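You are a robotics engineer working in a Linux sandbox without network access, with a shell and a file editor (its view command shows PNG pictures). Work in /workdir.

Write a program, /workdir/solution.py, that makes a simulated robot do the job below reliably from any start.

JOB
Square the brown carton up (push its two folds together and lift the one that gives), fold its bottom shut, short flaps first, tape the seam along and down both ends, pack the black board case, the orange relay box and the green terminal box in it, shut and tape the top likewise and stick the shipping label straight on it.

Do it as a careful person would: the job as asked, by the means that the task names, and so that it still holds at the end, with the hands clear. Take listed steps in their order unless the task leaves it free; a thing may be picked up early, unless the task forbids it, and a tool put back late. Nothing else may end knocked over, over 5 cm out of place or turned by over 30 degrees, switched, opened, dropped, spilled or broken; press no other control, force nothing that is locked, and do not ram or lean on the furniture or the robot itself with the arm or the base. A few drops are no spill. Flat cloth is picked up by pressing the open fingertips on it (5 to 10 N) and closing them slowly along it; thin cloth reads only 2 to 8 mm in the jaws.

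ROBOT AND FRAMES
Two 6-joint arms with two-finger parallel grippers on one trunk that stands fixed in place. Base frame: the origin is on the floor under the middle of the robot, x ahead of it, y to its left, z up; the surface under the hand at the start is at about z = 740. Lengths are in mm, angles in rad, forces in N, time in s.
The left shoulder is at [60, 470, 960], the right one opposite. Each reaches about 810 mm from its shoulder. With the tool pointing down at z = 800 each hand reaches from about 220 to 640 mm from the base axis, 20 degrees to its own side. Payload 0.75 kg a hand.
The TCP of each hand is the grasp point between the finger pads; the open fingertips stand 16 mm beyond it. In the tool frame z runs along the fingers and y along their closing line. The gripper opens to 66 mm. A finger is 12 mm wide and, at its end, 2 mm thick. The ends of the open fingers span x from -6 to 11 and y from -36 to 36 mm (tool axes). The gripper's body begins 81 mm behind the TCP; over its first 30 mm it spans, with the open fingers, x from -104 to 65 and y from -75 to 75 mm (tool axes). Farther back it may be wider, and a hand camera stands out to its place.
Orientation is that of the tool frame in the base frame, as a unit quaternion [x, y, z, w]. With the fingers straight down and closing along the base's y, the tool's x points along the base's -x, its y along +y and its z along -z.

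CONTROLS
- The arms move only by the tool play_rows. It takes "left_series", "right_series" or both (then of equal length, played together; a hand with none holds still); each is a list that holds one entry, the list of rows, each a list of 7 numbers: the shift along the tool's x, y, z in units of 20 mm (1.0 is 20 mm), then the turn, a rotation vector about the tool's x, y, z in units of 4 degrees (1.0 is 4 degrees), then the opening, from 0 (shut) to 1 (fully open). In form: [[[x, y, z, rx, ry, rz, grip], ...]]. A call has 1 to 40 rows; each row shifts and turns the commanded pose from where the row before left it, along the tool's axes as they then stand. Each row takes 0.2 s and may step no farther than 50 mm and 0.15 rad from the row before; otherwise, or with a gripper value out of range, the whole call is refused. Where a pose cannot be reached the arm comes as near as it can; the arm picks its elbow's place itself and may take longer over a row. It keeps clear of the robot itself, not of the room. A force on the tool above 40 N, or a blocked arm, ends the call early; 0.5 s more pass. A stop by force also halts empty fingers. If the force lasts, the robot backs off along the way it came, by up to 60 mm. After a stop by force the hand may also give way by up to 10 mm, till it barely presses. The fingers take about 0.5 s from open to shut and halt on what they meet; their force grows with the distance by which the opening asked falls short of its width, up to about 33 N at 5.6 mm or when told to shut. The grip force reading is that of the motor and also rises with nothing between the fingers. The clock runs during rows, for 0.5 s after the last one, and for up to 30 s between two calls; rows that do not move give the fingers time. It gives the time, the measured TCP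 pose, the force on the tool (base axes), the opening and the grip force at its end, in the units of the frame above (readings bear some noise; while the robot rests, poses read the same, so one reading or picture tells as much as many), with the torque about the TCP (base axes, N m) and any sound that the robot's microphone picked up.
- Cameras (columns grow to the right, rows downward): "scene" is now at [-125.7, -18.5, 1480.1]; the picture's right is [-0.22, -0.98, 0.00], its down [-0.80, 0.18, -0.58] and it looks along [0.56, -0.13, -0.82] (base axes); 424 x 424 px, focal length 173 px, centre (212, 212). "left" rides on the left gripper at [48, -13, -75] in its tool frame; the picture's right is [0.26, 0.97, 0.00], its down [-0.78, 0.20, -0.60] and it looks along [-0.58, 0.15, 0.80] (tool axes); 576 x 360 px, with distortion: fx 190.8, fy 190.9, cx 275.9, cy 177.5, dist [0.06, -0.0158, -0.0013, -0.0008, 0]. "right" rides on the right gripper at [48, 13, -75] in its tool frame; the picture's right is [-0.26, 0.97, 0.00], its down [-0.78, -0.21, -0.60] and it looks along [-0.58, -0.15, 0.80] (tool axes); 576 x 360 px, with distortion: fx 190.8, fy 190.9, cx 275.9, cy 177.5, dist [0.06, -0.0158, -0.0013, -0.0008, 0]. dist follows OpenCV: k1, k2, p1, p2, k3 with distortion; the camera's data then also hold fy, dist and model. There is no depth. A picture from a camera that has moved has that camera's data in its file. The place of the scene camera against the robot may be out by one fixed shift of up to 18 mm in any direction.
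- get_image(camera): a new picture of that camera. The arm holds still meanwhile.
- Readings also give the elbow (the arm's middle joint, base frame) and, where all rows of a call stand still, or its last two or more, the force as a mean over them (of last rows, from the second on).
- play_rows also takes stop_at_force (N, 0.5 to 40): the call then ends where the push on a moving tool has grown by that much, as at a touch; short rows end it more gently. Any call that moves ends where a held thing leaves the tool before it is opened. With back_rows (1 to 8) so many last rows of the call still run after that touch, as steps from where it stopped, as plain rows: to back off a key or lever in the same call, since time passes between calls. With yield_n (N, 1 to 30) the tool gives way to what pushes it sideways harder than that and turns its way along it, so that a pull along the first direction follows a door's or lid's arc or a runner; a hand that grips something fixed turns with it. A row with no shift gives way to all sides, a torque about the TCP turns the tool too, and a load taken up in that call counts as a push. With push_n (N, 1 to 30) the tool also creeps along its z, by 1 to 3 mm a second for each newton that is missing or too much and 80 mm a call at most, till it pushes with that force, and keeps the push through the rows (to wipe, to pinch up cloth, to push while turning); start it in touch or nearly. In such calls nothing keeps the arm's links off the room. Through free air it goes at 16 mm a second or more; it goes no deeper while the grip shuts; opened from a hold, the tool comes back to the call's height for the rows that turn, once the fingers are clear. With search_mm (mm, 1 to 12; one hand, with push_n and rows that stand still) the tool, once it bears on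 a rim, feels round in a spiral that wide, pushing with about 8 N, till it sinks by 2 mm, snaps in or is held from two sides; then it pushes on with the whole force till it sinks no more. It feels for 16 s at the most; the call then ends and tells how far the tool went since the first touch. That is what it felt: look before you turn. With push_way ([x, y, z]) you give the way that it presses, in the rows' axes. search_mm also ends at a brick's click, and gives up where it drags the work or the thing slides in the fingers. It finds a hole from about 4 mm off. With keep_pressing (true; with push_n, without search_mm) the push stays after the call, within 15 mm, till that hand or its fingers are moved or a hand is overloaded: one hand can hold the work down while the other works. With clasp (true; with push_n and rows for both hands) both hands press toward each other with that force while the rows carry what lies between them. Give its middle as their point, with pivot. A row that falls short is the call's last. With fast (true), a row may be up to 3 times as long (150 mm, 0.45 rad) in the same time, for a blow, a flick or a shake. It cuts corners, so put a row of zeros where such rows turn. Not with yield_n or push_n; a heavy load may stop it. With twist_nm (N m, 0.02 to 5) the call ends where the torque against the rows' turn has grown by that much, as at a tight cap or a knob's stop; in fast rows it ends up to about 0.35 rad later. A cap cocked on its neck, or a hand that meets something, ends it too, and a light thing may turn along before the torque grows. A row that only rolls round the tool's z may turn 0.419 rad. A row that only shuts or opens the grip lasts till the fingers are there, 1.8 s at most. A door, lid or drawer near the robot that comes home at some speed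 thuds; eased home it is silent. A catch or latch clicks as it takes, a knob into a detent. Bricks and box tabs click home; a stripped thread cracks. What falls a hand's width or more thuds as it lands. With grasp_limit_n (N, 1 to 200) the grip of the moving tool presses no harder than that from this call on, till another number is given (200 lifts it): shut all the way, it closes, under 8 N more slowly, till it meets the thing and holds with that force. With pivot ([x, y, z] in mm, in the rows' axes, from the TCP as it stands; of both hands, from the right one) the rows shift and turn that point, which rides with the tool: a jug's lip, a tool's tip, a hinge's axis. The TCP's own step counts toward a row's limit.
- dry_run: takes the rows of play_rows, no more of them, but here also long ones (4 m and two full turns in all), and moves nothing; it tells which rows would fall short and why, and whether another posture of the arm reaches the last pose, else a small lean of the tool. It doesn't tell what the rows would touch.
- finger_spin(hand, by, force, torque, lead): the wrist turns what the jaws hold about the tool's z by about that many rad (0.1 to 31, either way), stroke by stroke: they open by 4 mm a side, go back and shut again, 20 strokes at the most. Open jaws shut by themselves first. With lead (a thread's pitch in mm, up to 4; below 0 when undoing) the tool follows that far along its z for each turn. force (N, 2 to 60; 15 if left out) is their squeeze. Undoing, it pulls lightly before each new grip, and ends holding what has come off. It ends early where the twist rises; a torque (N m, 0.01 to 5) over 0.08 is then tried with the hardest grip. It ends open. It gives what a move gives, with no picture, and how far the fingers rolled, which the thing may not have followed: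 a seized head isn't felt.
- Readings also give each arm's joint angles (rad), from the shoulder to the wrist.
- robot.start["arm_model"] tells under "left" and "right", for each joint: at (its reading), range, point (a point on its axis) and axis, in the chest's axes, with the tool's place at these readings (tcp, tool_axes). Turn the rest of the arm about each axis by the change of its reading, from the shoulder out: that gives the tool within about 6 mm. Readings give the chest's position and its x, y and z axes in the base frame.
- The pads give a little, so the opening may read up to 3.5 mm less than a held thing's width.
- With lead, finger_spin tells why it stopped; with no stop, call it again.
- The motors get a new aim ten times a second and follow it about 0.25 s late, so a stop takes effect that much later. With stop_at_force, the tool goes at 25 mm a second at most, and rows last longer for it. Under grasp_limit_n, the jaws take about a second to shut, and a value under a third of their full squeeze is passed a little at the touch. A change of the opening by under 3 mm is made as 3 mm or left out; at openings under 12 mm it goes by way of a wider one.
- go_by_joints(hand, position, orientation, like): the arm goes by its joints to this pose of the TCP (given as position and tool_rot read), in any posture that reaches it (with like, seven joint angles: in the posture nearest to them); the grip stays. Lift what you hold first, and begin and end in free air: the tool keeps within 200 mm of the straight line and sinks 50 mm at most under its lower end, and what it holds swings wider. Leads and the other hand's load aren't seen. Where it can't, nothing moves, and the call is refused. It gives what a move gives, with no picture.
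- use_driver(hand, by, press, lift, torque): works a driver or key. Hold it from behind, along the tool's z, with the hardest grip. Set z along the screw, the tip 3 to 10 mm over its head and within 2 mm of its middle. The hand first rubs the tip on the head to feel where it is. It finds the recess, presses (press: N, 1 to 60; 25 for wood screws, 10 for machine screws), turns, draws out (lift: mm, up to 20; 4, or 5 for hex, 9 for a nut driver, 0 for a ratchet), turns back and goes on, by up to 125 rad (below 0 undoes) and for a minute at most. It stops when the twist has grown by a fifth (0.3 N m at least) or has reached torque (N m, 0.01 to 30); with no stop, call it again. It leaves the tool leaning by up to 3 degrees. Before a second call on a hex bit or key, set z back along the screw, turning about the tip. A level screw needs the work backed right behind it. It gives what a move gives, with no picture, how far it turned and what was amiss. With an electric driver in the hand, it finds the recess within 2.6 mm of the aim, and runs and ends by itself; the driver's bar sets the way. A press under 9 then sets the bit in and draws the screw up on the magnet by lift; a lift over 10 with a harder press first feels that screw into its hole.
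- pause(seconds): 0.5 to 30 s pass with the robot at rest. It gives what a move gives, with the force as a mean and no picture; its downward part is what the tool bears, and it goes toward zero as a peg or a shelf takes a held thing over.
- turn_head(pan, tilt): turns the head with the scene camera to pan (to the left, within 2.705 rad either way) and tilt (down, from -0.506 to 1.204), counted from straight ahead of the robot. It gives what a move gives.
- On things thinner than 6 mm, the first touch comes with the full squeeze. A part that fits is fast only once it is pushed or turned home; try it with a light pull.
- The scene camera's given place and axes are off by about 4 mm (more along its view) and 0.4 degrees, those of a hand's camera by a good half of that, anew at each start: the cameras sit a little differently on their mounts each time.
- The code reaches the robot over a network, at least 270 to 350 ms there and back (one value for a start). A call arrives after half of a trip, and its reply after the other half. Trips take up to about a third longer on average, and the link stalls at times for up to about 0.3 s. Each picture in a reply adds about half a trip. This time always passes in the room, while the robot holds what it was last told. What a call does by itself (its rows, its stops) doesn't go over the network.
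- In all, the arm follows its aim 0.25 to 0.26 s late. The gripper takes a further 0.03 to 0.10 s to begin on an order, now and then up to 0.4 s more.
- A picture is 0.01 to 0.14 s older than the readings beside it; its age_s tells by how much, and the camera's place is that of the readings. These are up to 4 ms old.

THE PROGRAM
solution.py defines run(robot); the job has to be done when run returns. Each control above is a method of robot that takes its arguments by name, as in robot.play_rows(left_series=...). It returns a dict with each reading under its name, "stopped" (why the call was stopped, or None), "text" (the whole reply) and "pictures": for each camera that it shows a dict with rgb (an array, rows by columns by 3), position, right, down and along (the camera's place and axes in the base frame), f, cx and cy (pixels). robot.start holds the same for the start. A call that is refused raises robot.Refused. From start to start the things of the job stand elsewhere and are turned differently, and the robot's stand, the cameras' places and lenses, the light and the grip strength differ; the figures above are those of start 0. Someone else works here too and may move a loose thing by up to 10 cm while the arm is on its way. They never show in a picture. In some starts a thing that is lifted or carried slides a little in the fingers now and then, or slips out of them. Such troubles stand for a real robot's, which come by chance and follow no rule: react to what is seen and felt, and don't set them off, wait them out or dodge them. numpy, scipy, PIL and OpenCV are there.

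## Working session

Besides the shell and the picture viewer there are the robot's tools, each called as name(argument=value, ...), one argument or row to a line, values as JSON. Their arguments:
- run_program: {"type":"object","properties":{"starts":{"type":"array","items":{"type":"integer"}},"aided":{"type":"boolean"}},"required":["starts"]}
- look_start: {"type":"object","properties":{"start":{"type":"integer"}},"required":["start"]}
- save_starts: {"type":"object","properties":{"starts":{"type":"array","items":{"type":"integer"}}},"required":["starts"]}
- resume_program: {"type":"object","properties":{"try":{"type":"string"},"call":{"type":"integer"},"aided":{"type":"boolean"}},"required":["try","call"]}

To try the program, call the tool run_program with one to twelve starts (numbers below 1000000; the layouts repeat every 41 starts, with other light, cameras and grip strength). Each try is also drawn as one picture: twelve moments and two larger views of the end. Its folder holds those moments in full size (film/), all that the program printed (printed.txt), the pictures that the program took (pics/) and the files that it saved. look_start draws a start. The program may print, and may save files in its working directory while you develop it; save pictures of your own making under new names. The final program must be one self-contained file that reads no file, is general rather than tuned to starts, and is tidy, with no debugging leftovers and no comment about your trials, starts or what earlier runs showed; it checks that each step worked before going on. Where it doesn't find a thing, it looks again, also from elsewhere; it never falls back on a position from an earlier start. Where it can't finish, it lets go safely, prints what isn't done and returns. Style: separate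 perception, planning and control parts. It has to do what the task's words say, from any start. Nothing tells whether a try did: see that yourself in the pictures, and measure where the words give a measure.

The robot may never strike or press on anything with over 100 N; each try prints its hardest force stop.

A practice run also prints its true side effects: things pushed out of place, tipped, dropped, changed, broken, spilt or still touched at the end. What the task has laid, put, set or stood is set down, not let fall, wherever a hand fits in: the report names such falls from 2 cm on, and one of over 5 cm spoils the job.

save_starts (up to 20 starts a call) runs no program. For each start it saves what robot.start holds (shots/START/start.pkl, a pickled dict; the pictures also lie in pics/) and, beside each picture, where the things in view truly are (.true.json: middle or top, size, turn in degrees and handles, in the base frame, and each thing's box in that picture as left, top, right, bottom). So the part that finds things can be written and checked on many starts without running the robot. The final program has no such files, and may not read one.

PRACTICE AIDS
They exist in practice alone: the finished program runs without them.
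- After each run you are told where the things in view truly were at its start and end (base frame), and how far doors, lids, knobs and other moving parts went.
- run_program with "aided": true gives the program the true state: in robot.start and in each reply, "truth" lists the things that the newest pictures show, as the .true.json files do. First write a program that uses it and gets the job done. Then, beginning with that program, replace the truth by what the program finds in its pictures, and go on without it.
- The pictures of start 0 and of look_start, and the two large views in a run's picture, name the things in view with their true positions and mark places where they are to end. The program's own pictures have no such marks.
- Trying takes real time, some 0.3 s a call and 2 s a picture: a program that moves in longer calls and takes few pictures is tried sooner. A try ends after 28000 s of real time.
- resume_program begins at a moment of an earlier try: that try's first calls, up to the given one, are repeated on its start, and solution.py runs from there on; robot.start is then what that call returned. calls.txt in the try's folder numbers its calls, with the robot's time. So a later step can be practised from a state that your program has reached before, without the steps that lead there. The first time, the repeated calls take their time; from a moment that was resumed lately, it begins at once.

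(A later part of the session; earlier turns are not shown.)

```bash
cd /workdir && cat exp/sq.py exp/gun.py exp/p1.py
```

```text
def square(b,C,shift=40,pics=False,top=143,hold=0):
    """C: frame on the table under the front wall's middle"""
    v=C.R[:,1]; S=C.R[:,0]
    def L(s,z,til=25): return tip(C@vec(s,0,z),rot(v,-til)@-Z,x=-v)
    def fork(s,z,t=30,g=66):
        R=axes(rot(v,t)@-Z,x=-v); side=1 if R[2,1]<0 else -1
        return Pose(C@vec(s,0,z)-R@vec(2,side*g/2,16),R)
    def P(*c):
        if pics: b.pic(*c)
    b.travel('left',L(-125,70),HIGH[1:]); b.travel('right',fork(280,80),HIGH[1:])
    b.move(left=(L(-122,14),0),right=(fork(272,20),66),pace=12)
    b.move(left=L(-120,3),right=fork(270,9),pace=4); b.settle('left','right')
    b.move(left=L(-112,3),right=fork(260,9),pace=4)
    b.move(left=18*S,right=-18*S)
    def at(th,f,down=0):
        a=np.radians(th); sh=np.interp(th,[15,75],[0,shift]); k=vec(110+150*np.cos(a),3.2+150*np.sin(a)); d=C.R@unit(vec(k[0]+110,0,k[1]))
        back=np.interp(th,[85,110,145],[0,90,160])
        return (L(-112+sh-back-np.interp(th,[30,85],[0,3]),np.interp(th,[20,60,90,120],[3,5,5,30]),np.interp(th,[40,80],[25,38])),f*S*np.interp(th,[75,90],[1,0])),(fork(k[0]+sh,k[1]),-f*d-down*Z)
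    for grp in (((8,18,0),),((15,16,0),),((25,12,0),),((35,8,0),(45,6,0),(60,5,0)),((75,5,0),(85,5,3),(95,4,5),(105,4,3),(115,4,2)),[(t,4,1) for t in np.linspace(120,top,4)]):
        w=[at(*g) for g in grp]; b.move(left=[x[0] for x in w],right=[x[1] for x in w],pace=10)
    for k in range(hold): b.call('pause',seconds=5)
    P('scene')
    b.move(right=[at(t,f)[1] for t,f in zip(np.linspace(top-8,top-56,5),(3,2,1,0,0))],pace=8)
    b.move(left=L(-220,90,38),right=fork(150+shift,190),pace=15)
    P('scene')
def clasp(G,t,gap=0,push=0,op=40):
    """G: x along the clasp, y closing axis, z the side the hands lean to; origin between the contacts"""
    o={}
    for h in HANDS:
        n=-SENSE[h]*G.R[:,0]; R=axes(n*np.cos(np.radians(t))-G.R[:,2]*np.sin(np.radians(t)),x=-G.R[:,2])
        lead=vec(2-6*np.tanh(t/8),0,16)
        o[h]=(Pose(G.p-n*(113.2+gap)-R@lead,R),op,push*n)
    return o
def ways(l): return {h:[x[h] for x in l] for h in HANDS}
def standup(b,B,spot):
    G=B@Pose((0,0,35))
    c=clasp(G,25,35)
    b.move(**{h:(c[h][0].shifted(30*Z),40) for h in HANDS}); b.move(**c); b.settle(*HANDS)
    b.move(**clasp(G,25),pace=6); b.move(**clasp(G,25,0,6))
    end=Pose((*spot[:2],740+124),rot(Z,spot[2])@rot(X,-90))
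    def at(u,t,up):
        P=B.toward(end,u); a=np.radians(90*u); P.p[2]=740+up+124*np.sin(a)+78.2*np.cos(a); return clasp(P@Pose((0,0,35)),t,0,6)
    b.move(**at(0,25,12),pace=6)
    for us in ((.1,.2,.3,.4,.5),(.6,.7,.8,.9,1)): b.move(**ways([at(u,25-45*u,12) for u in us]),pace=12); b.pic('scene')
    b.move(**at(1,-20,0),pace=4)
    G=end@Pose((0,0,35)); b.move(**clasp(G,-20)); b.move(**clasp(G,-20,30),pace=8)
    return end
def truebox(b,d):
    B,th=box_true(b); log('box',B.p+d,np.degrees(rotvec(B.R@rot(Z,90))),th); return B.shifted(d)
def standup2(b,B,spot,th,let=True):
    """B box frame lying; right hand pinches the back bottom flap"""
    a=np.radians(-52); z=vec(np.sin(a),np.cos(a),0); grip=Pose(vec(25+75*np.cos(np.radians(th)),-124+17,75*np.sin(np.radians(th))+1.6)-16*z,axes(z,x=-Y))
    P=B@grip
    end=Pose((*spot[:2],740+124),rot(Z,spot[2])@rot(X,-90))
    def at(u,up):
        Q=B.toward(end,u); a=np.radians(90*u); Q.p[2]=740+up+124*np.sin(a)+78.2*np.cos(a)
        sag=(48*np.cos(a)+75*np.sin(a))/75*(6 if spot[0]==375 else 1)*min(1,up/12)
        return Q@grip.turned(rot(X,-sag),vec(0,-48,76.6))
    pre=P.shifted(-20*B.R[:,1]).backed(20)
    room,path=follow('right',[pre,P]+[at(u,20) for u in np.linspace(0,1,5)]); log(room,path[0])
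    b.move(left=b.left.target.shifted(vec(0,80,60)),right=30)
    b.travel('right',path[0],carton_blocks(B@Pose((0,0,-75)),th)+HIGH,margin=30); b.settle('right'); b.pic('right')
    b.move(right=P,pace=8); b.settle('right'); b.move(right=0,rest=3)
    b.move(right=at(0,20),pace=6)
    for us in ((.1,.2,.3,.4,.5),(.6,.7,.8,.9,1)): b.move(right=[at(u,20) for u in us],pace=12); b.pic('scene')
    b.move(right=[at(1,12),at(1,0)],pace=4)
    if not let: return end
    b.move(right=30,rest=2); b.move(right=b.right.target.shifted(50*Z),pace=10)
    return end
def touch(c,side,fold,r,s,R,M=1.):
    """shut fingertips on the outside of a flap"""
    F=c.flap(side,fold); n=F.R[:,2]; k=R.T@n
    corner=vec(2+6*np.tanh(4*k[0]),2*np.tanh(4*k[1]),16)
    m=M*(0.52 if side%2==0 else 0.35)*np.clip(fold/12,0,1)
    return Pose(F@vec(s,r,-1.6)-R@corner,R),n*m/r*1000
def pinch(c,side,s,lean,depth=17):
    F=c.flap(side,c.upper[side]); z=F.R@vec(-np.sin(np.radians(lean)),-np.cos(np.radians(lean)),0)
    return Pose(F@vec(s,76-depth,0)-16*z,axes(z,x=-Z))
def short_flap(b,c,h,side,s,down=5):
    o='left' if h=='right' else 'right'; n=c.wall(side).R[:,2]; c=Carton(c.pose,90,c.upper)
    R=lambda t:axes(n*np.sin(np.radians(t))-Z*np.cos(np.radians(t)),x=-n)
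    P=lambda f,r,t,M=1:touch(c,side,f,r,s,R(t),M)
    b.move(**{h:0}); b.travel(h,P(-22,62,45)[0],c.blocks()+HIGH); b.settle(h)
    for grp in (((0,62,45),(12,62,45),(30,62,45)),((45,60,45),(60,56,44)),((75,52,43),(90,48,42)),((100,46,42),(112,45,42)),((95,48,42,.2),(80,52,42,0),(55,62,42,0))):
        w=[P(*g) for g in grp]; b.move(**{h:w,o:[-f*vec(1,1,0)-down*Z for _,f in w]},pace=8)
    b.move(**{h:b.arms[h].target.backed(60)})
def long_flaps(b,c,sides,steps):
    def P(h,f,r,t,M=1):
        side=sides[h]; n=c.wall(side).R[:,2]; u=c.pose.R[:,0]; u=u*np.sign(u@(c.pose.p-SHOULDER[h]))
        z=n*np.tan(np.radians(t))+u*np.tan(np.radians(35))-Z
        return touch(c,side,f,r,0,axes(z,y=np.cross(z,-u)),M)
    for h in HANDS: b.move(**{h:0}); b.travel(h,P(h,-20,62,30)[0],c.blocks()+HIGH); b.settle(h)
    for grp in steps: b.move(**{h:[P(h,*g) for g in grp] for h in HANDS},pace=8)
def shut_flaps(b,c,d,z=864,flipped=False,front=0):
    tc=lambda:level(true_carton(b,d,flipped),z)
    c=Carton(c.pose,90,c.upper)
    def R(side,t): n=c.wall(side).R[:,2]; return axes(n*np.sin(np.radians(t))-Z*np.cos(np.radians(t)),x=-n)
    H=lambda w:[-f*vec(1,1,0)-4*Z for _,f in w]
    def L(f,r,M=.8):
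        P,F=touch(c,LEFT,f,r,76.6,R(LEFT,48),M); return P,F
    b.move(left=50); b.travel('left',L(-22,62)[0],c.blocks()+HIGH); b.settle('left')
    for grp in (((0,62,1),(12,62,1),(30,62,1)),((45,60),(60,58)),((80,52,.7),(97,48,.6))):
        w=[L(*g) for g in grp]; b.move(left=w,right=H(w),pace=8)
    b.move(left=0,right=np.zeros(3),rest=2); b.pic('left')
    b.move(right=30,rest=1); b.move(right=b.right.target.backed(50)); tc()
    P=lambda f,r,M=.8:touch(c,RIGHT,f,r,np.interp(f,[20,70],[-15,10]),R(RIGHT,45),M)
    b.move(right=0); b.travel('right',P(-22,62)[0],c.blocks()+HIGH); b.settle('right')
    for grp in (((0,62,1),(12,62,1),(30,62,1)),((45,60),(60,58)),((80,52,.7),(97,50,.6))):
        w=[P(*g) for g in grp]; b.move(right=w,left=[f-3*Z for f in H(w)],pace=8)
    b.pic('scene')
    G=c.flap(BACK,0).inv()@b.left.target
    roll=lambda f:(c.flap(BACK,f)@G,-7*Z)
    b.move(left=[roll(f) for f in (10,20,30,38)],turn=3)
    b.move(right=(b.right.target.backed(90),np.zeros(3)),pace=12)
    c=Carton(tc().pose,90,(front,90,38,90)); u=-c.pose.R[:,0]; n=c.wall(FRONT).R[:,2]
    def Fr(f,r,t,M=.8):
        z=n*np.tan(np.radians(t))+u*np.tan(np.radians(40))-Z
        return touch(c,FRONT,f,r,-35,axes(z,y=np.cross(z,-u)),M)
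    b.travel('right',Fr(-20,62,25)[0].shifted((n*1.3+.2*Z)*front),c.blocks()+HIGH); b.settle('right')
    if front: b.move(right=Fr(-20,60,25),pace=8)
    for grp in (((0,62,25,1),(12,62,25,1),(30,62,25,1)),((45,60,22),(60,58,18)),((75,55,12),(90,52,8))):
        w=[Fr(*g) for g in grp]; b.move(right=w,left=[f-3*Z for f in H(w)],pace=8)
    b.move(right=-15*Z,left=(roll(28)[0],np.zeros(3))); b.pic('scene')
    b.move(left=30,rest=1); b.move(left=b.left.target.backed(80),pace=12)
    c=Carton(tc().pose,90,(90,90,20,90))
    def Bk(f,M=.8):
        r=np.interp(f,[20,45,70,90],[60,55,48,42.6]); F=c.flap(BACK,f); Rr=R(LEFT,45)
        P=Pose(F@vec(-55,r,-1.6)-34*c.pose.R[:,1]-Rr@vec(8,0,16),Rr)
        return P,F.R[:,2]*M*.52/r*1000*np.clip((f-15)/25,0,1)
    b.move(left=66); b.travel('left',Bk(5)[0].shifted(40*Z),c.blocks()+HIGH,margin=15); b.move(left=Bk(5),pace=10); b.settle('left')
    for grp in ((20,35,50),(65,80,90)):
        w=[Bk(f) for f in grp]; b.move(left=w,right=[-f*vec(1,1,0)*.5-15*Z for _,f in w],pace=8)
    b.move(left=-22*Z,right=-5*Z); b.move(right=(b.right.target.backed(90),np.zeros(3)),pace=12)
    b.pic('scene','right'); return tc()
DEEP=62
ROLLER=vec(141,-50,0); GRIP=Pose((-55,-17,-9),axes(-Z,x=X)); GW=5.5*Z
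def gun_at(p,u,P):
    a=np.radians(P); x=-(np.cos(a)*u+np.sin(a)*Z); y=-(np.sin(a)*u-np.cos(a)*Z); R=np.column_stack([x,y,np.cross(x,y)])
    return Pose(p-R@ROLLER,R)
HELD=GRIP
def inhand(b,d,H=GRIP,c=None):
    if dry(b): return H
    t=b.T['blue tape gun']; G0=b.right.pose@HELD.inv(); h=G0.R.T@(vec(*t['handles'][0])-t['centre']); h0=vec(-93.7,-16.4,0)
    w=np.cross(unit(h0),unit(h)); G=Pose(t['centre']+d,G0.R@from_rotvec(w)); h=G.inv()@b.right.pose
    log('   grip',h.p,np.degrees(w)[1:],*(('roller',(c.pose.inv()@(G@ROLLER))-48*Z) if c else ()))
    return h
def tilted(G,a,up=0):
    return (G.turned(rot(G.R@X,a),G@vec(141,-62,-29))@GRIP).shifted(up*Z)
def take_gun(b,G,d,blocks):
    P=G@GRIP; P=P.turned(rot(G.R@X,6),P.p)
    q=solve_arm('right',P.backed(70),vec(0,0,0,-3,-.7,0)); log(np.degrees(q),np.degrees(solve_arm('right',P,q)))
    b.move(right=44); b.travel('right',q,blocks); log(np.degrees(b.right.q)); b.settle('right'); b.pic('right')
    b.move(right=P.backed(8),pace=10); b.settle('right'); b.move(right=P,pace=5); b.move(right=0,rest=3); inhand(b,d)
    b.move(right=[(tilted(G,a),3*Z) for a in (15,30,45,60)],turn=4); inhand(b,d); log(np.degrees(b.right.goal))
    P=tilted(G,60,20); b.move(right=(P.turned(rot(Z,-10),P.p),GW),pace=10); inhand(b,d); b.pic('right')
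def gun_blocks(G): return [(G@p,h) for p,h in (block((-157,-29,-16),(-30,-5,16)),block((-40,-48,-29),(90,66,29)),block((90,-63,-29),(154,20,29)))]
def gun_skin(H): return np.vstack([hand_points(22)]+[H.inv()@(p@(h*_grid((-1,1,3),(-1,1,3),(-1,1,2)))) for p,h in gun_blocks(Pose())])
def put_gun(b,G,d,H,blocks):
    P=tilted(G,60,20); q=solve_arm('right',P.shifted(60*Z),vec(0,0,0,-2.5,-1.5,-1)); b.travel('right',q,blocks,gun_skin(H),margin=25); b.move(right=(P,GW)); b.settle('right'); inhand(b,d)
    b.move(right=(tilted(G,60),3*Z),pace=5); b.move(right=[tilted(G,a) for a in (45,30,15)]+[(tilted(G,5.5),0*Z)],turn=4); inhand(b,d)
    b.move(right=44,rest=2); b.move(right=b.right.target.backed(70),pace=12)
def tape_ways(c,H):
    u=-c.pose.R[:,0]; T=c.pose@(49.6*Z)
    W=lambda s,z,P,N=0,D=0,a=0:(gun_at(T+s*u+z*Z,u,P)@H,GW+rot(np.cross(Z,u),a)@(D*u-N*Z))
    def arc(end,a,P,N,off):
        s,k=np.sin(np.radians(a)),np.cos(np.radians(a)); return W(end*113.2+(13-off)*s,13*k,P,N,1.5,a)
    w={}
    w['near']=[W(-200,-20,85),W(-150,-64,88)]
    w['touch']=[W(-128,-60,92),W(-104,-60,92,6,0,-90)]
    w['up']=[W(-104,-48,92,6,2,-90),W(-104,-4,94,6,2,-90)]
    w['corner']=[W(-104,6,98,5,2,-70),W(-102,12,104,5,2,-35),W(-98,13,106,7,3)]
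    w['half']=[W(-80,13,106,9,4),W(20,13,106,9,4)]
    w['rest']=[W(96,13,106,9,4),W(106,12,98,8,4)]
    w['over']=[W(111,8,78,7,3,25),W(113,2,55,6,3,55),W(114,-8,34,6,3,85)]
    w['down']=[W(114,-25,30,6,3,90),W(114,-52,30,6,3,90)]
    w['cut']=[W(135,-60,38),W(190,-66,70),W(240,-50,88)]
    return w
def steady(c,x=-90,y=60,tilt=50,side=40,roll=0):
    lean=c.pose.R@rot(Z,-side)@-X; z=-(np.sin(np.radians(tilt))*lean+np.cos(np.radians(tilt))*Z)
    R=axes(z,x=-Z)@rot(Z,roll); k=R.T@-Z
    return Pose(c.pose@vec(x,y,49.6)-R@vec(2+6*np.tanh(4*k[0]),2*np.tanh(4*k[1]),16),R)
def roller_at(c,H,s,z,P,F=(0,0),lead=0):
    """F: push along u and up"""
    u=-c.pose.R[:,0]; T=c.pose@(49.6*Z); p=gun_at(T+s*u+z*Z,u,P)@H
    return p.turned(rot(np.cross(Z,u),-lead),p.p),GW+F[0]*u+F[1]*Z
def tape_first(b,c,d,H,N=8):
    W=lambda *a:roller_at(c,H,*a); u=-c.pose.R[:,0]
    def go(*w,pace=6,hold=0):
        b.move(right=list(w),left=[-22*Z-hold*(x[1]@u)*u for x in w],pace=pace,turn=3); inhand(b,d,H,c)
    go(W(-127,-8,142),W(-124,-10,142,(N,-.3*N),2),hold=1); go(W(-124,-16,142,(N,-.43*N),2),W(-124,-35,142,(N,-.43*N),2),hold=1); go(W(-124,-DEEP,142,(N,-.43*N),2),hold=1)
    go(W(-136,7-DEEP,142),W(-136,5,125),W(-128,24,110),W(-104,22,98)); H=inhand(b,d,H,c)
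    go(W(-104,13,98,(0,-3),-1),W(-104,10,98,(0,-11),-2)); go(W(-90,10,104,(3,-11))); go(W(5,10,104,(3,-11)))
    return H
def tape_rest(b,c,d,H,N=8):
    W=lambda *a:roller_at(c,H,*a); u=-c.pose.R[:,0]
    def go(*w,pace=6,hold=0):
        b.move(right=list(w),left=[-18*Z-hold*(x[1]@u)*u for x in w],pace=pace,turn=3); inhand(b,d,H,c)
    go(W(100,10,104,(3,-11)),hold=1); go(W(102,20,100),W(125,20,70),W(136,5,40),W(136,-10,28)); b.settle('right'); H=inhand(b,d,H,c); b.pic('left')
    go(W(127,-10,28),W(124,-12,28,(-N,-.3*N),-2),hold=1); go(W(124,-18,28,(-N,-.43*N),-2),W(124,-35,28,(-N,-.43*N),-2),hold=1); go(W(124,-DEEP,28,(-N,-.43*N),-2),hold=1); b.pic('left')
    go(W(135,4-DEEP,40)); go(W(190,2-DEEP,70),W(240,12-DEEP,88),pace=8); b.pic('left')
    return H
def tape(b,c,d,z,flipped=False):
    H=inhand(b,d,GRIP,c); W=lambda *a:roller_at(c,H,*a)
    b.move(right=[gun_at(vec(540,-600,840),rot(Z,140)@X,25)@H,W(-220,10,100),W(-150,-8,142)]); H=inhand(b,d,H,c); b.move(right=W(-140,-8,142)); b.settle('right'); b.pic('scene')
    H=tape_first(b,c,d,H); b.pic('left','scene')
    if not dry(b) and b.right.pose.gap(b.right.target)[0]>18: raise Trouble('caught')
    b.move(left=(b.left.target.backed(15),0*Z),pace=8); b.move(left=b.left.target.backed(60))
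    c=level(true_carton(b,d,flipped),z)
    S=steady(c,-95,62,58,42,0); room,path=follow('left',[S.shifted(30*Z),S])
    b.move(left=0); b.travel('left',path[0],c.blocks()+gun_blocks(b.right.target@H.inv())+HIGH,margin=20); b.settle('left')
    b.move(left=S,pace=6); b.move(left=-18*Z)
    H=tape_rest(b,c,d,H)
    b.move(right=[W(200,50,80),W(100,70,85)])
    b.move(left=(b.left.target.backed(15),0*Z),pace=8); b.move(left=b.left.target.backed(60))
    return H
exec(open('/workdir/exp/sq.py').read())
exec(open('/workdir/exp/gun.py').read())
SPOT=Pose((380,-150,864),rot(Z,-65))
def part1(b):
    p=calibrate(b); b.swing(left=[PARK],right=[PARK])
    d=np.r_[p[:2]-b.T['brown carton']['centre'][:2],0]; s17=p[0]>400
    square(b,Pose((*p[:2],740),rot(Z,p[2])),pics=True,top=143 if s17 else 135,hold=0 if s17 else 3)
    B=truebox(b,d); standup2(b,B,(385,-118,-81),85,False)
    c=level(true_carton(b,d),864); c=c.at(c.pose.shifted(c.pose.R[:,0]*9)); M=SPOT.shifted(vec(5,-8,0))@c.pose.inv(); P=b.right.target
    b.move(right=[P.shifted(20*Z),(M@P).shifted(20*Z),(M@P).shifted(4*Z)],pace=6,turn=2)
    if dry(b): globals()["true_carton"]=lambda *a,**k:Carton(SPOT.shifted(vec(5,-8,0)))
    c=level(true_carton(b,d),864); c=c.at(c.pose.shifted(c.pose.R[:,0]*9))
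    c=shut_flaps(b,c,d)
    t=b.T['blue tape gun']; G=Pose(t['centre'],rot(Z,t['yaw'])).shifted(d)
    take_gun(b,G,d,c.blocks()+HIGH)
    H=tape(b,c,d,864)
    b.pic('scene'); c=level(true_carton(b,d),864); blocks=c.blocks()+HIGH
    put_gun(b,G,d,H,blocks)
    b.move(left=66); peek(b,'left',c.pose@np.array([(-113,0,50),(-113,0,-50)]),c.pose@vec(-230,0,60),blocks)
    peek(b,'right',c.pose@np.array([(113,0,50),(113,0,-50)]),c.pose@vec(240,0,60),blocks)
    return c,d,G
```

```bash
cd /workdir && cat exp/turn.py exp/pack.py exp/e31.py exp/e32.py exp/lab.py exp/e33.py exp/e34.py
```

```text
def turn_ways(c,end,N=10,op=66,lean=14):
    """c bottom-up; end: upright pose (x to the right wall)"""
    G0=c.pose@Pose(R=rot(X,180))
    def at(u,up,push=N,gap=0):
        a=np.radians(180*u); P=G0.toward(end@Pose(R=rot(X,180)),u)@Pose(R=rot(X,180*u))
        P.p[2]=740+up+(124 if u<.5 else 49.6)*abs(np.cos(a))+78.2*np.sin(a)
        return {h:clasp(P@Pose(12*Z,rot(X,20*(h=='left'))),lean*(2*u-1),gap,push,op)[h] for h in HANDS}
    return at
def turn_over(b,c,end):
    at=turn_ways(c,end)
    b.move(**at(0,0,0,15)); b.move(**at(0,0,0),pace=6); b.move(**at(0,0)); b.move(**at(0,15),pace=6); b.pic('scene')
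    for us in np.linspace(0,1,21)[1:].reshape(4,5): b.move(**ways([at(u,15) for u in us]),pace=10,turn=3)
    b.move(**at(1,1),pace=4); b.move(**at(1,1,0)); b.move(**at(1,25,0,30),pace=8); b.pic('scene')
def splay(b,c,sides={'left':FRONT,'right':BACK},s=-62,top=60):
    def P(h,f,M=1,off=0):
        side=sides[h]; F=c.flap(side,f); n=c.wall(side).R[:,2]; u=-c.pose.R[:,0]*SENSE[h]
        z=-n*np.tan(np.radians(20))+u*np.tan(np.radians(50 if h=='left' else 25))-Z; R=axes(z,x=-c.pose.R[:,1]); k=R.T@-F.R[:,2]
        at=F@vec(s*(F.R[:,0]@c.pose.R[:,0]),60,1.6+off)
        return Pose(at-R@vec(2+6*np.tanh(4*k[0]),2*np.tanh(4*k[1]),16),R),-F.R[:,2]*M*.52/60*1000*np.clip(-f/12,0,1)
    for h in HANDS:
        room,path=follow(h,[P(h,0,0,14)[0].shifted(40*Z),P(h,0)[0],P(h,-top)[0]]); log(h,room,np.degrees(path[0]),np.degrees(path[-1]))
        b.move(**{h:0}); b.travel(h,path[0],c.blocks()+HIGH,margin=20)
    b.move(**{h:P(h,0,0,14) for h in HANDS},pace=10); b.settle(*HANDS); b.pic('scene')
    for fs in ((0,-12,-24),(-36,-48),(-top,)): b.move(**{h:[P(h,f) for f in fs] for h in HANDS},pace=6)
    b.pic('scene'); b.move(**{h:[P(h,f,M) for f,M in ((-50,.4),(-35,0),(-15,0))] for h in HANDS},pace=6)
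    b.move(**{h:b.arms[h].target.shifted(50*Z) for h in HANDS}); b.pic('scene')
BOXES={'black board case':(120,54,26),'orange relay box':(82,50,34),'green terminal box':(72,46,30)}
def true_box(b,n,d): t=b.T[n]; return Pose(vec(*t['centre'][:2],t['foot_top_z'][0])+d,rot(Z,t['yaw']))
def box_block(B,size): return B@Pose(size[2]/2*Z),vec(*size)/2
def others(b,d,skip=None):
    t=b.T['label feeder']
    return [box_block(true_box(b,n,d),s) for n,s in BOXES.items() if n!=skip]+[box_block(true_box(b,'label feeder',d),t['size']),block((620,-500,700),(900,100,1010))]+gun_blocks(Pose(b.T['blue tape gun']['centre'],rot(Z,b.T['blue tape gun']['yaw'])).shifted(d))
def grasp(end,tilt,camera,offset,up=12):
    dd=end*X; return tip(-dd*offset+up*Z,-Z*np.cos(np.radians(tilt))-dd*np.sin(np.radians(tilt)),x=camera*dd)
def hold_back(b,c,blocks,s=-30,lean=25):
    P=pinch(c,BACK,s*(c.flap(BACK,0).R[:,0]@c.pose.R[:,0]),lean*(c.flap(BACK,0).R[:,0]@c.pose.R[:,0]))
    room,path=follow('right',[P.shifted(45*Z),P]); log('hold',room,np.degrees(path[0]))
    b.move(right=30); b.travel('right',path[0],blocks,margin=20); b.settle('right'); b.move(right=P,pace=8); b.move(right=0,rest=3)
    return c.pose.inv()@P
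def splay1(b,c,blocks,s=-45,top=60):
    n=c.wall(FRONT).R[:,2]; u=c.pose.R[:,0]; R=axes(-n*np.tan(np.radians(5))+u*np.tan(np.radians(46))-Z,x=-n)
    def P(f,M=1,off=0):
        F=c.flap(FRONT,f); k=R.T@-F.R[:,2]; at=F@vec(s*(F.R[:,0]@u),62,1.6+off)
        return Pose(at-R@vec(2+6*np.tanh(4*k[0]),2*np.tanh(4*k[1]),16),R),-F.R[:,2]*M*.52/62*1000*np.clip(-f/12,0,1)
    room,path=follow('left',[P(0,0,18)[0].shifted(40*Z),P(0)[0],P(-top)[0]]); log('splay',room,np.degrees(path[0]),np.degrees(path[-1]))
    b.move(left=0); b.travel('left',path[0],blocks,margin=20); b.settle('left'); b.move(left=P(0,0,18),pace=10)
    for fs in ((0,-12,-24),(-36,-48),(-top,)): w=[P(f) for f in fs]; b.move(left=w,right=[-f*vec(1,1,0)-6*Z for _,f in w],pace=6)
    b.pic('scene'); w=[P(f,M) for f,M in ((-50,.4),(-35,0),(-15,0))]; b.move(left=w,right=[-f*vec(1,1,0) for _,f in w],pace=6)
    b.move(left=b.left.target.shifted(50*Z))
def pick(b,h,P,w,blocks):
    room,path=follow(h,[P.shifted(60*Z),P]); b.move(**{h:66}); b.travel(h,path[0],blocks,margin=20); b.settle(h); b.pic(h)
    b.move(**{h:P.shifted(28*Z)},pace=10); b.settle(h); b.move(**{h:P},pace=6); b.move(**{h:0},rest=2); b.move(**{h:(P.shifted(45*Z),1.5*Z)},pace=10)
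def held_skin(g,size): p,h=box_block(g.inv(),size); return np.vstack([hand_points(size[1]),p@(h*_grid((-1,1,5),(-1,1,3),(-1,1,2)))])
SHARED=Pose((335,-35,740),rot(Z,155))
def hand_over(b,n,d,c):
    size=BOXES[n]; B=true_box(b,n,d); blocks=c.blocks()+others(b,d,n); best=(-9,)
    for end,tilt,cam,off in itertools.product((1,-1),(15,25,35,45),(1,-1),(0,-12)):
        g=grasp(end,tilt,cam,off,9); S=SHARED@Pose(R=rot(Z,90-90*end)); r1,p1=follow('left',[(B@g).shifted(60*Z),B@g]); r2,p2=follow('left',[(S@g).shifted(60*Z),S@g])
        if min(r1,r2)<.1: continue
        cl=min(clearance('left',p[-1],hand_points(66,False),blocks+[BENCH_BLOCK]) for p in (p1,p2))
        score=min(min(r1,r2,.4)*100,cl*2,np.degrees(min(p1[-1][2],p2[-1][2]))-45)-tilt*.2+off*.2-10*(p1[0][4]<0)-10*(p2[0][4]<0)
        if score>best[0]: best=(score,g,S,p2[0],(end,tilt,cam,off))
    _,g,S,q,what=best; log(n,best[0],what)
    pick(b,'left',B@g,size[1],blocks+[box_block(B,size)])
    b.travel('left',q,blocks,held_skin(g,size),margin=15); b.move(left=(S@g).shifted(12*Z),pace=10); b.settle('left'); b.move(left=S@g,pace=4); b.move(left=(66,0*Z),rest=2); b.move(left=(S@g).shifted(60*Z))
    b.travel('left',PARK,blocks); b.pic('scene'); log(b.T[n])
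    return S
def pack(b,n,d,c,x,lean,S=None):
    size=BOXES[n]; B=S if dry(b) else true_box(b,n,d); blocks=c.blocks()+others(b,d,n); off=size[0]/2-16
    end=1 if B.R[0,0]>0 else -1; g=grasp(end,22,1,off)
    pick(b,'right',B@g,size[1],blocks+[box_block(B,size)])
    floor=c.pose@Pose((0,0,-43.2))
    def at(x,lean,up):
        Q=Pose((0,-47+off,0),rot(Z,90*end)); T=(Q@g)@vec(2,0,16); Q=Q.turned(rot(Y,-lean),T); low=min((Q@(vec(*size)*vec(a,k,0)/2))[2] for a in (1,-1) for k in (1,-1))
        return floor@Q.shifted(vec(x,0,up-low))@g
    way=[at(0,0,190),at(0,0,45),at(x*.5,lean*.8,25),at(x,lean,10),at(x,lean,2)]
    room,path=follow('right',way,posture('right',way[0])); log('pack',room,np.degrees(path[0]),np.degrees(path[-1]),[round(clearance('right',q,hand_points(size[1]),c.blocks())) for q in path])
    b.travel('right',path[0],blocks,held_skin(g,size),margin=20); b.move(right=1.5*Z); b.settle('right'); b.pic('right')
    b.move(right=way[1],pace=10); b.pic('right'); b.move(right=way[2:4],pace=6,turn=3); b.move(right=way[4],pace=4); b.move(right=(min(66,size[1]+12),0*Z),rest=3)
    b.move(right=way[4].backed(28),pace=6); b.move(right=[way[1],way[0]],pace=12); b.pic('right'); log(b.T[n],c.pose.inv()@(vec(*b.T[n]['centre'])+d))
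s=open('/workdir/exp/e30.py').read(); exec(s[:s.index("    splay(b,c)")]+"    return c,d,G\n")
exec(open('/workdir/exp/pack.py').read())
WORK=Pose((380,-155,789.6),rot(Z,-65)); PACK2=Pose((385,-255,789.6),rot(Z,-110))
def part3(b):
    c,d,G=part2(b)
    for a in b.arms.values(): a.trim[:]=0
    def tc(P,up=(0,0,0,0)): return Carton(P,90,up,(90,)*4) if dry(b) else level(true_carton(b,d,True),789.6)
    b.move(left=b.left.target.shifted(vec(-30,60,60)))
    g=hold_back(b,c,c.blocks()+others(b,d)); b.move(right=WORK@g,pace=8); b.pic('scene'); c=tc(WORK)
    splay1(b,c,c.blocks()+others(b,d)); b.travel('left',PARK,c.blocks()+others(b,d))
    b.move(right=PACK2@g,pace=8,turn=2); b.move(right=30,rest=2); b.move(right=b.right.target.shifted(50*Z)); b.pic('scene'); c=tc(PACK2,(-32,0,0,0))
    for n,x,lean in zip(BOXES,(-66,66,0),(-22,22,0)):
        S=hand_over(b,n,d,c); pack(b,n,d,c,x,lean,S); c=tc(PACK2,(-32,0,0,0))
    return c,d,G
def run(robot):
    b=Rig(robot); part3(b)
s=open('/workdir/exp/e31.py').read(); exec(s[:s.index("def run")])
WORK2=Pose((388,-155,789.6),rot(Z,-65))
def part4(b):
    c,d,G=part3(b)
    for a in b.arms.values(): a.trim[:]=0
    globals()['DEEP']=50
    g=hold_back(b,c,c.blocks()+others(b,d),20,45); b.move(right=WORK2@g,pace=8,turn=2); b.pic('scene')
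    if dry(b): globals()["true_carton"]=lambda *a,**k:Carton(WORK2,90,(-32,0,0,0),(90,)*4)
    c=level(true_carton(b,d,True),789.6)
    c=shut_flaps(b,c,d,789.6,True,-32)
    t=b.T['blue tape gun']; G=Pose(t['centre'],rot(Z,t['yaw'])).shifted(d); globals()['HELD']=GRIP
    if dry(b): globals()["true_carton"]=lambda *a,**k:Carton(WORK2,90,(90,)*4,(90,)*4)
    c=Carton(c.pose,90,(90,)*4,(90,)*4)
    take_gun(b,G,d,c.blocks()+HIGH)
    H=tape(b,c,d,789.6,True)
    b.pic('scene'); c=level(true_carton(b,d,True),789.6); blocks=c.blocks()+HIGH
    put_gun(b,G,d,H,blocks)
    b.move(left=66); peek(b,'left',c.pose@np.array([(-113,0,50),(-113,0,-50)]),c.pose@vec(-230,0,90),blocks)
    peek(b,'right',c.pose@np.array([(113,0,50),(113,0,-50)]),c.pose@vec(240,0,90),blocks)
    return c,d,G
def run(robot):
    b=Rig(robot); part4(b)
def label_grip(pitch,side,depth=14):
    """label frame: x along it, away from the held end"""
    z=vec(np.cos(np.radians(pitch)),0,-np.sin(np.radians(pitch)))
    return tip(vec(-57+depth,0,0),z,x=side*Y)
def true_label(b,d): t=b.T['shipping label']; return Pose(vec(*t['centre'])+d,rot(Z,t['yaw']+90))
def take_label(b,c,d):
    L=true_label(b,d); blocks=c.blocks()+others(b,d)[3:]; T=c.pose@Pose(49.6*Z); best=None
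    for side in (1,-1):
        g=label_grip(15,side); way=[(L@g).backed(50),L@g,(L@g).shifted(40*Z),(T@g).shifted(60*Z),T@label_grip(25,side)]
        room,path=follow('left',way); log(side,room,*[np.degrees(q).round() for q in (path[0],path[-1]) if q is not None])
        if best is None or room>best[0]: best=(room,side,path)
    _,side,path=best; g=label_grip(15,side)
    b.move(left=24); b.travel('left',path[0],blocks,margin=20); b.settle('left'); b.pic('left')
    b.move(left=(L@g).backed(20),pace=8); b.settle('left'); b.pic('left'); b.move(left=L@g,pace=6); b.move(left=0,rest=3); b.pic('left'); log(b.T['shipping label'])
    b.move(left=(L@g).shifted(-40*L.R[:,0]+10*Z),pace=5); b.pic('left'); log(b.T['shipping label'])
    b.move(left=(L@g).shifted(-100*L.R[:,0]+50*Z),pace=8); b.pic('left','scene'); log(b.T['shipping label'])
    b.move(left=[(L@g).shifted(-100*L.R[:,0]+100*Z),(T@g).shifted(60*Z)],pace=12,turn=3); b.settle('left'); b.pic('left','right','scene'); log(b.T['shipping label'])
    return side
def lay_label(b,c,d,side):
    T=c.pose@Pose((0,30,49.6)); u=T.R[:,0]; n=T.R[:,1]
    def show(): t=b.T['shipping label']; log('   label',T.inv()@(vec(*t['centre'])+d),wrap(t['yaw']+90-np.degrees(np.arctan2(u[1],u[0]))),t['tilt'],t['foot_top_z'])
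    L=lambda s,z,p:(T@label_grip(p,side)).shifted(s*u+z*Z)
    def W(s,z,op,N=0): return tip(T@vec(s,0,z),-Z*np.cos(np.radians(35))-u*np.sin(np.radians(35)),x=u),op,-N*Z
    room,path=follow('right',[W(95,50,50)[0],W(50,0,50)[0],W(-55,0,50)[0]],posture('right',W(95,50,50)[0])); log(room,np.degrees(path[0]),np.degrees(path[-1]))
    b.move(right=50); b.travel('right',path[0],c.blocks()+HIGH,margin=15); b.settle('right')
    b.move(left=L(14,66,15),pace=8); b.settle('left'); b.pic('right'); show()
    for w in ((13,48,15),(7,30,18),(2,15,21),(0,3,23)): b.move(left=L(*w),pace=5); b.pic('right'); show()
    b.move(right=[W(40,20,50),W(40,0,50),W(40,0,50,6)],pace=6); show(); b.move(right=W(0,0,50,6),pace=6); b.pic('right'); show()
    b.move(left=(L(0,9,23),12),rest=2); b.pic('right'); show(); b.move(left=L(-35,11,23),pace=4); b.pic('right','left'); show(); b.move(left=L(-80,60,23)); show()
    b.move(right=W(-53,0,50,6),pace=6); b.pic('right'); show()
    for op in (66,36,10):
        b.move(right=[W(-53,12,op),W(0,12,op),W(0,0,op,6),W(53,0,op,6),W(-53,0,op,6)],pace=8); show()
    b.move(right=[W(-53,12,10),W(80,70,66)]); b.pic('right','scene'); show()
s=open('/workdir/exp/e32.py').read(); exec(s[:s.rindex("def run")])
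exec(open('/workdir/exp/lab.py').read())
def part5(b):
    c,d,G=part4(b)
    for a in b.arms.values(): a.trim[:]=0
    blocks=c.blocks()+HIGH; b.move(right=66)
    peek(b,'right',np.array([(760,-130,790),(760,-290,790),(760,-290,850),(760,-130,850)]),vec(600,-230,900),blocks)
    peek(b,'right',c.pose@np.array([(-60,0,50),(60,0,50),(-100,0,110)]),c.pose@vec(190,130,150),blocks)
    side=take_label(b,c,d)
    return c,d,side
def run(robot):
    b=Rig(robot); part5(b)
s=open('/workdir/exp/e33.py').read(); exec(s[:s.rindex("def run")])
def run(robot):
    b=Rig(robot); c,d,side=part5(b); lay_label(b,c,d,side)
```

```bash
cd /workdir && cat exp/e30.py v/lib.py v/show.py v/dry.py lg lgg; cat /tmp/z.py; ls runs | tail -5; ls runs/057*; cat shots/17/*scene*.true.json | head -120; ls shots/17 shots/17/pics
```

```text
exec(open('/workdir/exp/p1.py').read())
exec(open('/workdir/exp/turn.py').read())
PACK=Pose((385,-205,789.6),rot(Z,-65))
def part2(b):
    c,d,G=part1(b)
    c=level(true_carton(b,d),864)
    at=turn_ways(c,Pose((385,-150,790),rot(Z,-65)),8,56,32)
    if not b.robot.n>b.robot.call-9: pass
    for h in HANDS:
        P=clasp(c.pose@Pose(R=rot(X,180))@Pose(10*Z,rot(X,20*(h=='left'))),-32,30,0,56)[h][0]
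        room,path=follow(h,[P]+[at(u,15)[h][0] for u in np.linspace(0,1,13)])
        b.move(**{h:56}); b.travel(h,path[0],c.blocks()+HIGH,margin=20)
    b.settle(*HANDS); b.pic('left','right')
    turn_over(b,c,PACK)
    if dry(b) and b.robot.call<160: globals()["true_carton"]=lambda *a,**k:Carton(PACK,90,(0,)*4,(90,)*4)
    c=level(true_carton(b,d,True),789.6)
    splay(b,c)
    c=level(true_carton(b,d,True),789.6)
    return c,d,G
def run(robot):
    b=Rig(robot); part2(b)
import sys; sys.path.insert(0,'/workdir/v')
from cam import load,save
from truth import truth
import pickle,glob,time
for _f in open('/workdir/src/ORDER').read().split(): exec(compile(open('/workdir/src/%s.py'%_f).read(),_f,'exec'))
np.set_printoptions(precision=2,suppress=True,linewidth=200)
def view_of(r,zero=None,mount=None):
    arm=None
    if r['cam']!='scene':
        arm=Arm(r['cam'],r['last'])
        if zero is None and 'cal' in r: zero,mount=r['cal'][0],Pose(*r['cal'][1:])
        if zero is not None: arm.calibrate(zero,mount)
    return View(r['pic'],arm)
def start(s): return pickle.load(open(f'/workdir/shots/{s}/start.pkl','rb'))
__all__=[k for k in list(globals()) if not k.startswith('__')]
def old_recs(run='057'):
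    rec={}; T={}
    for r in load(run):
        for t in r['truth'] or []: T[t['name']]=t
        r['T']=dict(T); rec[r['n']]=r
    return rec
_s=start(17); P17=pickle.load(open('/workdir/cal/%s.pkl'%'_'.join('%.0f'%x for x in _s['left_position']+_s['right_position']),'rb')); D17=np.r_[P17[:2]-(425,-135),0]
__all__=[k for k in list(globals()) if not k.startswith('__')]
import sys,pickle,glob,numpy as np,cv2
# show.py run cols scale [indices]
sys.path.insert(0,'/workdir/v')
from cam import load
run=sys.argv[1]; rec=load(run); cols=int(sys.argv[2]); sc=float(sys.argv[3])
idx=range(len(rec))
if len(sys.argv)>4:
    idx=[]
    for a in sys.argv[4:]:
        if ':' in a: x,y=a.split(':'); idx+=list(range(len(rec)))[slice(int(x) if x else None,int(y) if y else None)]
        elif a.lstrip('-').isdigit(): idx.append(int(a)%len(rec))
        else: idx+=[i for i,r in enumerate(rec) if a in r['tag'] or a==r['cam']]
W,H=int(576*sc),int(360*sc); ims=[]
for i in idx:
    r=rec[i]; p=r['pic']; im=p['rgb']
    if isinstance(im,bytes): im=cv2.imdecode(np.frombuffer(im,np.uint8),1)
    if r['cam']=='scene':
        d=np.array([400,-150,850.])-p['position']; z=d@p['along']; u=p['cx']+p['f']*(d@p['right'])/z; v=p['cy']+p['f']*(d@p['down'])/z
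        k=W/(p['f']*1000/z); M=np.array([[k,0,W/2-k*u],[0,k,H/2-k*v]]); im=cv2.warpAffine(im,M,(W,H),flags=cv2.INTER_CUBIC)
    else:
        im=cv2.resize(im[::-1,::-1] if p['down'][2]>-.3 else im,(W,H),interpolation=cv2.INTER_CUBIC if sc>1 else cv2.INTER_AREA)
    im=np.ascontiguousarray(im); cv2.putText(im,f"{i} #{r['n']} {r['cam'][0]} {r['tag']}",(4,14),0,.5,(255,255,0),1,cv2.LINE_AA); ims.append(im)
while len(ims)%cols: ims.append(np.zeros((H,W,3),np.uint8))
cv2.imwrite('v/a.png',np.vstack([np.hstack(ims[i:i+cols]) for i in range(0,len(ims),cols)])[:,:,::-1]); print(run,len(rec))
# dry.py : run solution.py offline, on the recorded prefix, then with an ideal fake robot
import sys,os,re
os.chdir('/tmp'); src=open('/workdir/solution.py').read(); g={}
exec(compile(src,'solution.py','exec'),g)
np=g['np']; m=re.search(r"Replay\(robot,'(.*)',(\d+)\)",src)
class Fake:
    Refused=RuntimeError
    def __getattr__(s,name):
        def f(**kw):
            b=g['_b']; r={k:v for k,v in b.last.items() if k!='pictures'}; r['stopped']=None; r['text']=''
            for h,a in b.arms.items():
                q=a.goal-a.zero; P=g['tool_pose'](h,q); r[h+'_joint angles']=np.insert(q,2,0); r[h+'_position']=P.p; r[h+'_tool_rot']=g['Rotation'].from_matrix(P.R).as_quat()
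            if name=='get_image': r['pictures']=R.start['pictures']
            return r
        return f
init=g['Rig'].__init__
def hook(s,r): g['_b']=s; init(s,r)
g['Rig'].__init__=hook
if 'inhand' in src or 1: g['DRY']=True
R=g['Replay'](Fake(),m.group(1),int(m.group(2)))
try: g['_run'](R)
finally:
    L=open('/tmp/log.txt').read().split('\n'); i=[k for k,l in enumerate(L) if l.startswith('#%s '%m.group(2))]
    print('\n'.join(l[:170] for l in L[i[0] if i else 0:] if not l.startswith('#') or len(sys.argv)>1)); print(L[-2][:100])
#!/bin/bash
# lg [from-call] [run]
cd /workdir; date +%T; if [ -n "$2" ]; then d=$(ls -d runs/$2* | tail -1); else d=$(ls -d runs/* | sort -t/ -k2 -n | tail -1); fi; echo $d
awk -v n=${1:-0} '/^#[0-9]+/{split($1,a,"#"); if(a[2]+0>=n) on=1} on||n==0' $d/log.txt | sed 's/ Rw=[0-9.]*//; s/  */ /g' | cut -c1-170; tail -5 $d/printed.txt
#!/bin/bash
/workdir/lg $1 $2 | awk '/^ grip/{printf " %s",$0;next}{printf "\n%s",$0}' | sed 's/grip//; s/roller//; s/|gun ([-0-9 ]*) y[-0-9]* t[0-9]*//; s/ g21.8//' | grep -v ' pic '
import sys; sys.path.insert(0,'/workdir/v')
from lib import *
names={'black board case':BOXES[0],'orange relay box':BOXES[1],'green terminal box':BOXES[2],'label feeder':FEEDER,'blue tape gun':GUN}
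t0=time.time()
for s in range(0,40):
    v=View(start(s)['pictures']['scene']); T=truth(s); o='%2d'%s; E=[]
    for n,sh in names.items():
        p,l=search(v,lambda *p:sh.painted(resting(*p)),BENCH+sh.top*.8,np.arange(0,sh.period,12.))
        if n in T: t=T[n]; e=np.r_[p[:2]-t['centre'][:2],wrap(p[2]-t['yaw']-90*(sh is FEEDER),sh.period)]; E.append(e)
        else: E.append(np.full(3,np.nan))
        E[-1]=np.r_[E[-1],l]
    E=np.array(E); m=np.nanmedian(E[:3,:2],0); E[:,:2]-=m
    print(o,m.round(),' | '.join('%3.0f %3.0f %3.0f %.2f'%tuple(e) for e in E))
print(time.time()-t0)
053_start17
054_start17
055_start17
056_start17
057_start17
calls.pkl
calls.txt
film
film.png
log.txt
pics
printed.txt
recs.pkl
solution.py
shots/17:
pics
start.pkl

shots/17/pics:
000_left.json
000_left.png
000_left.true.json
000_right.json
000_right.png
000_right.true.json
000_scene.json
000_scene.png
000_scene.true.jsoncat: 'shots/17/*scene*.true.json': No such file or directory
```

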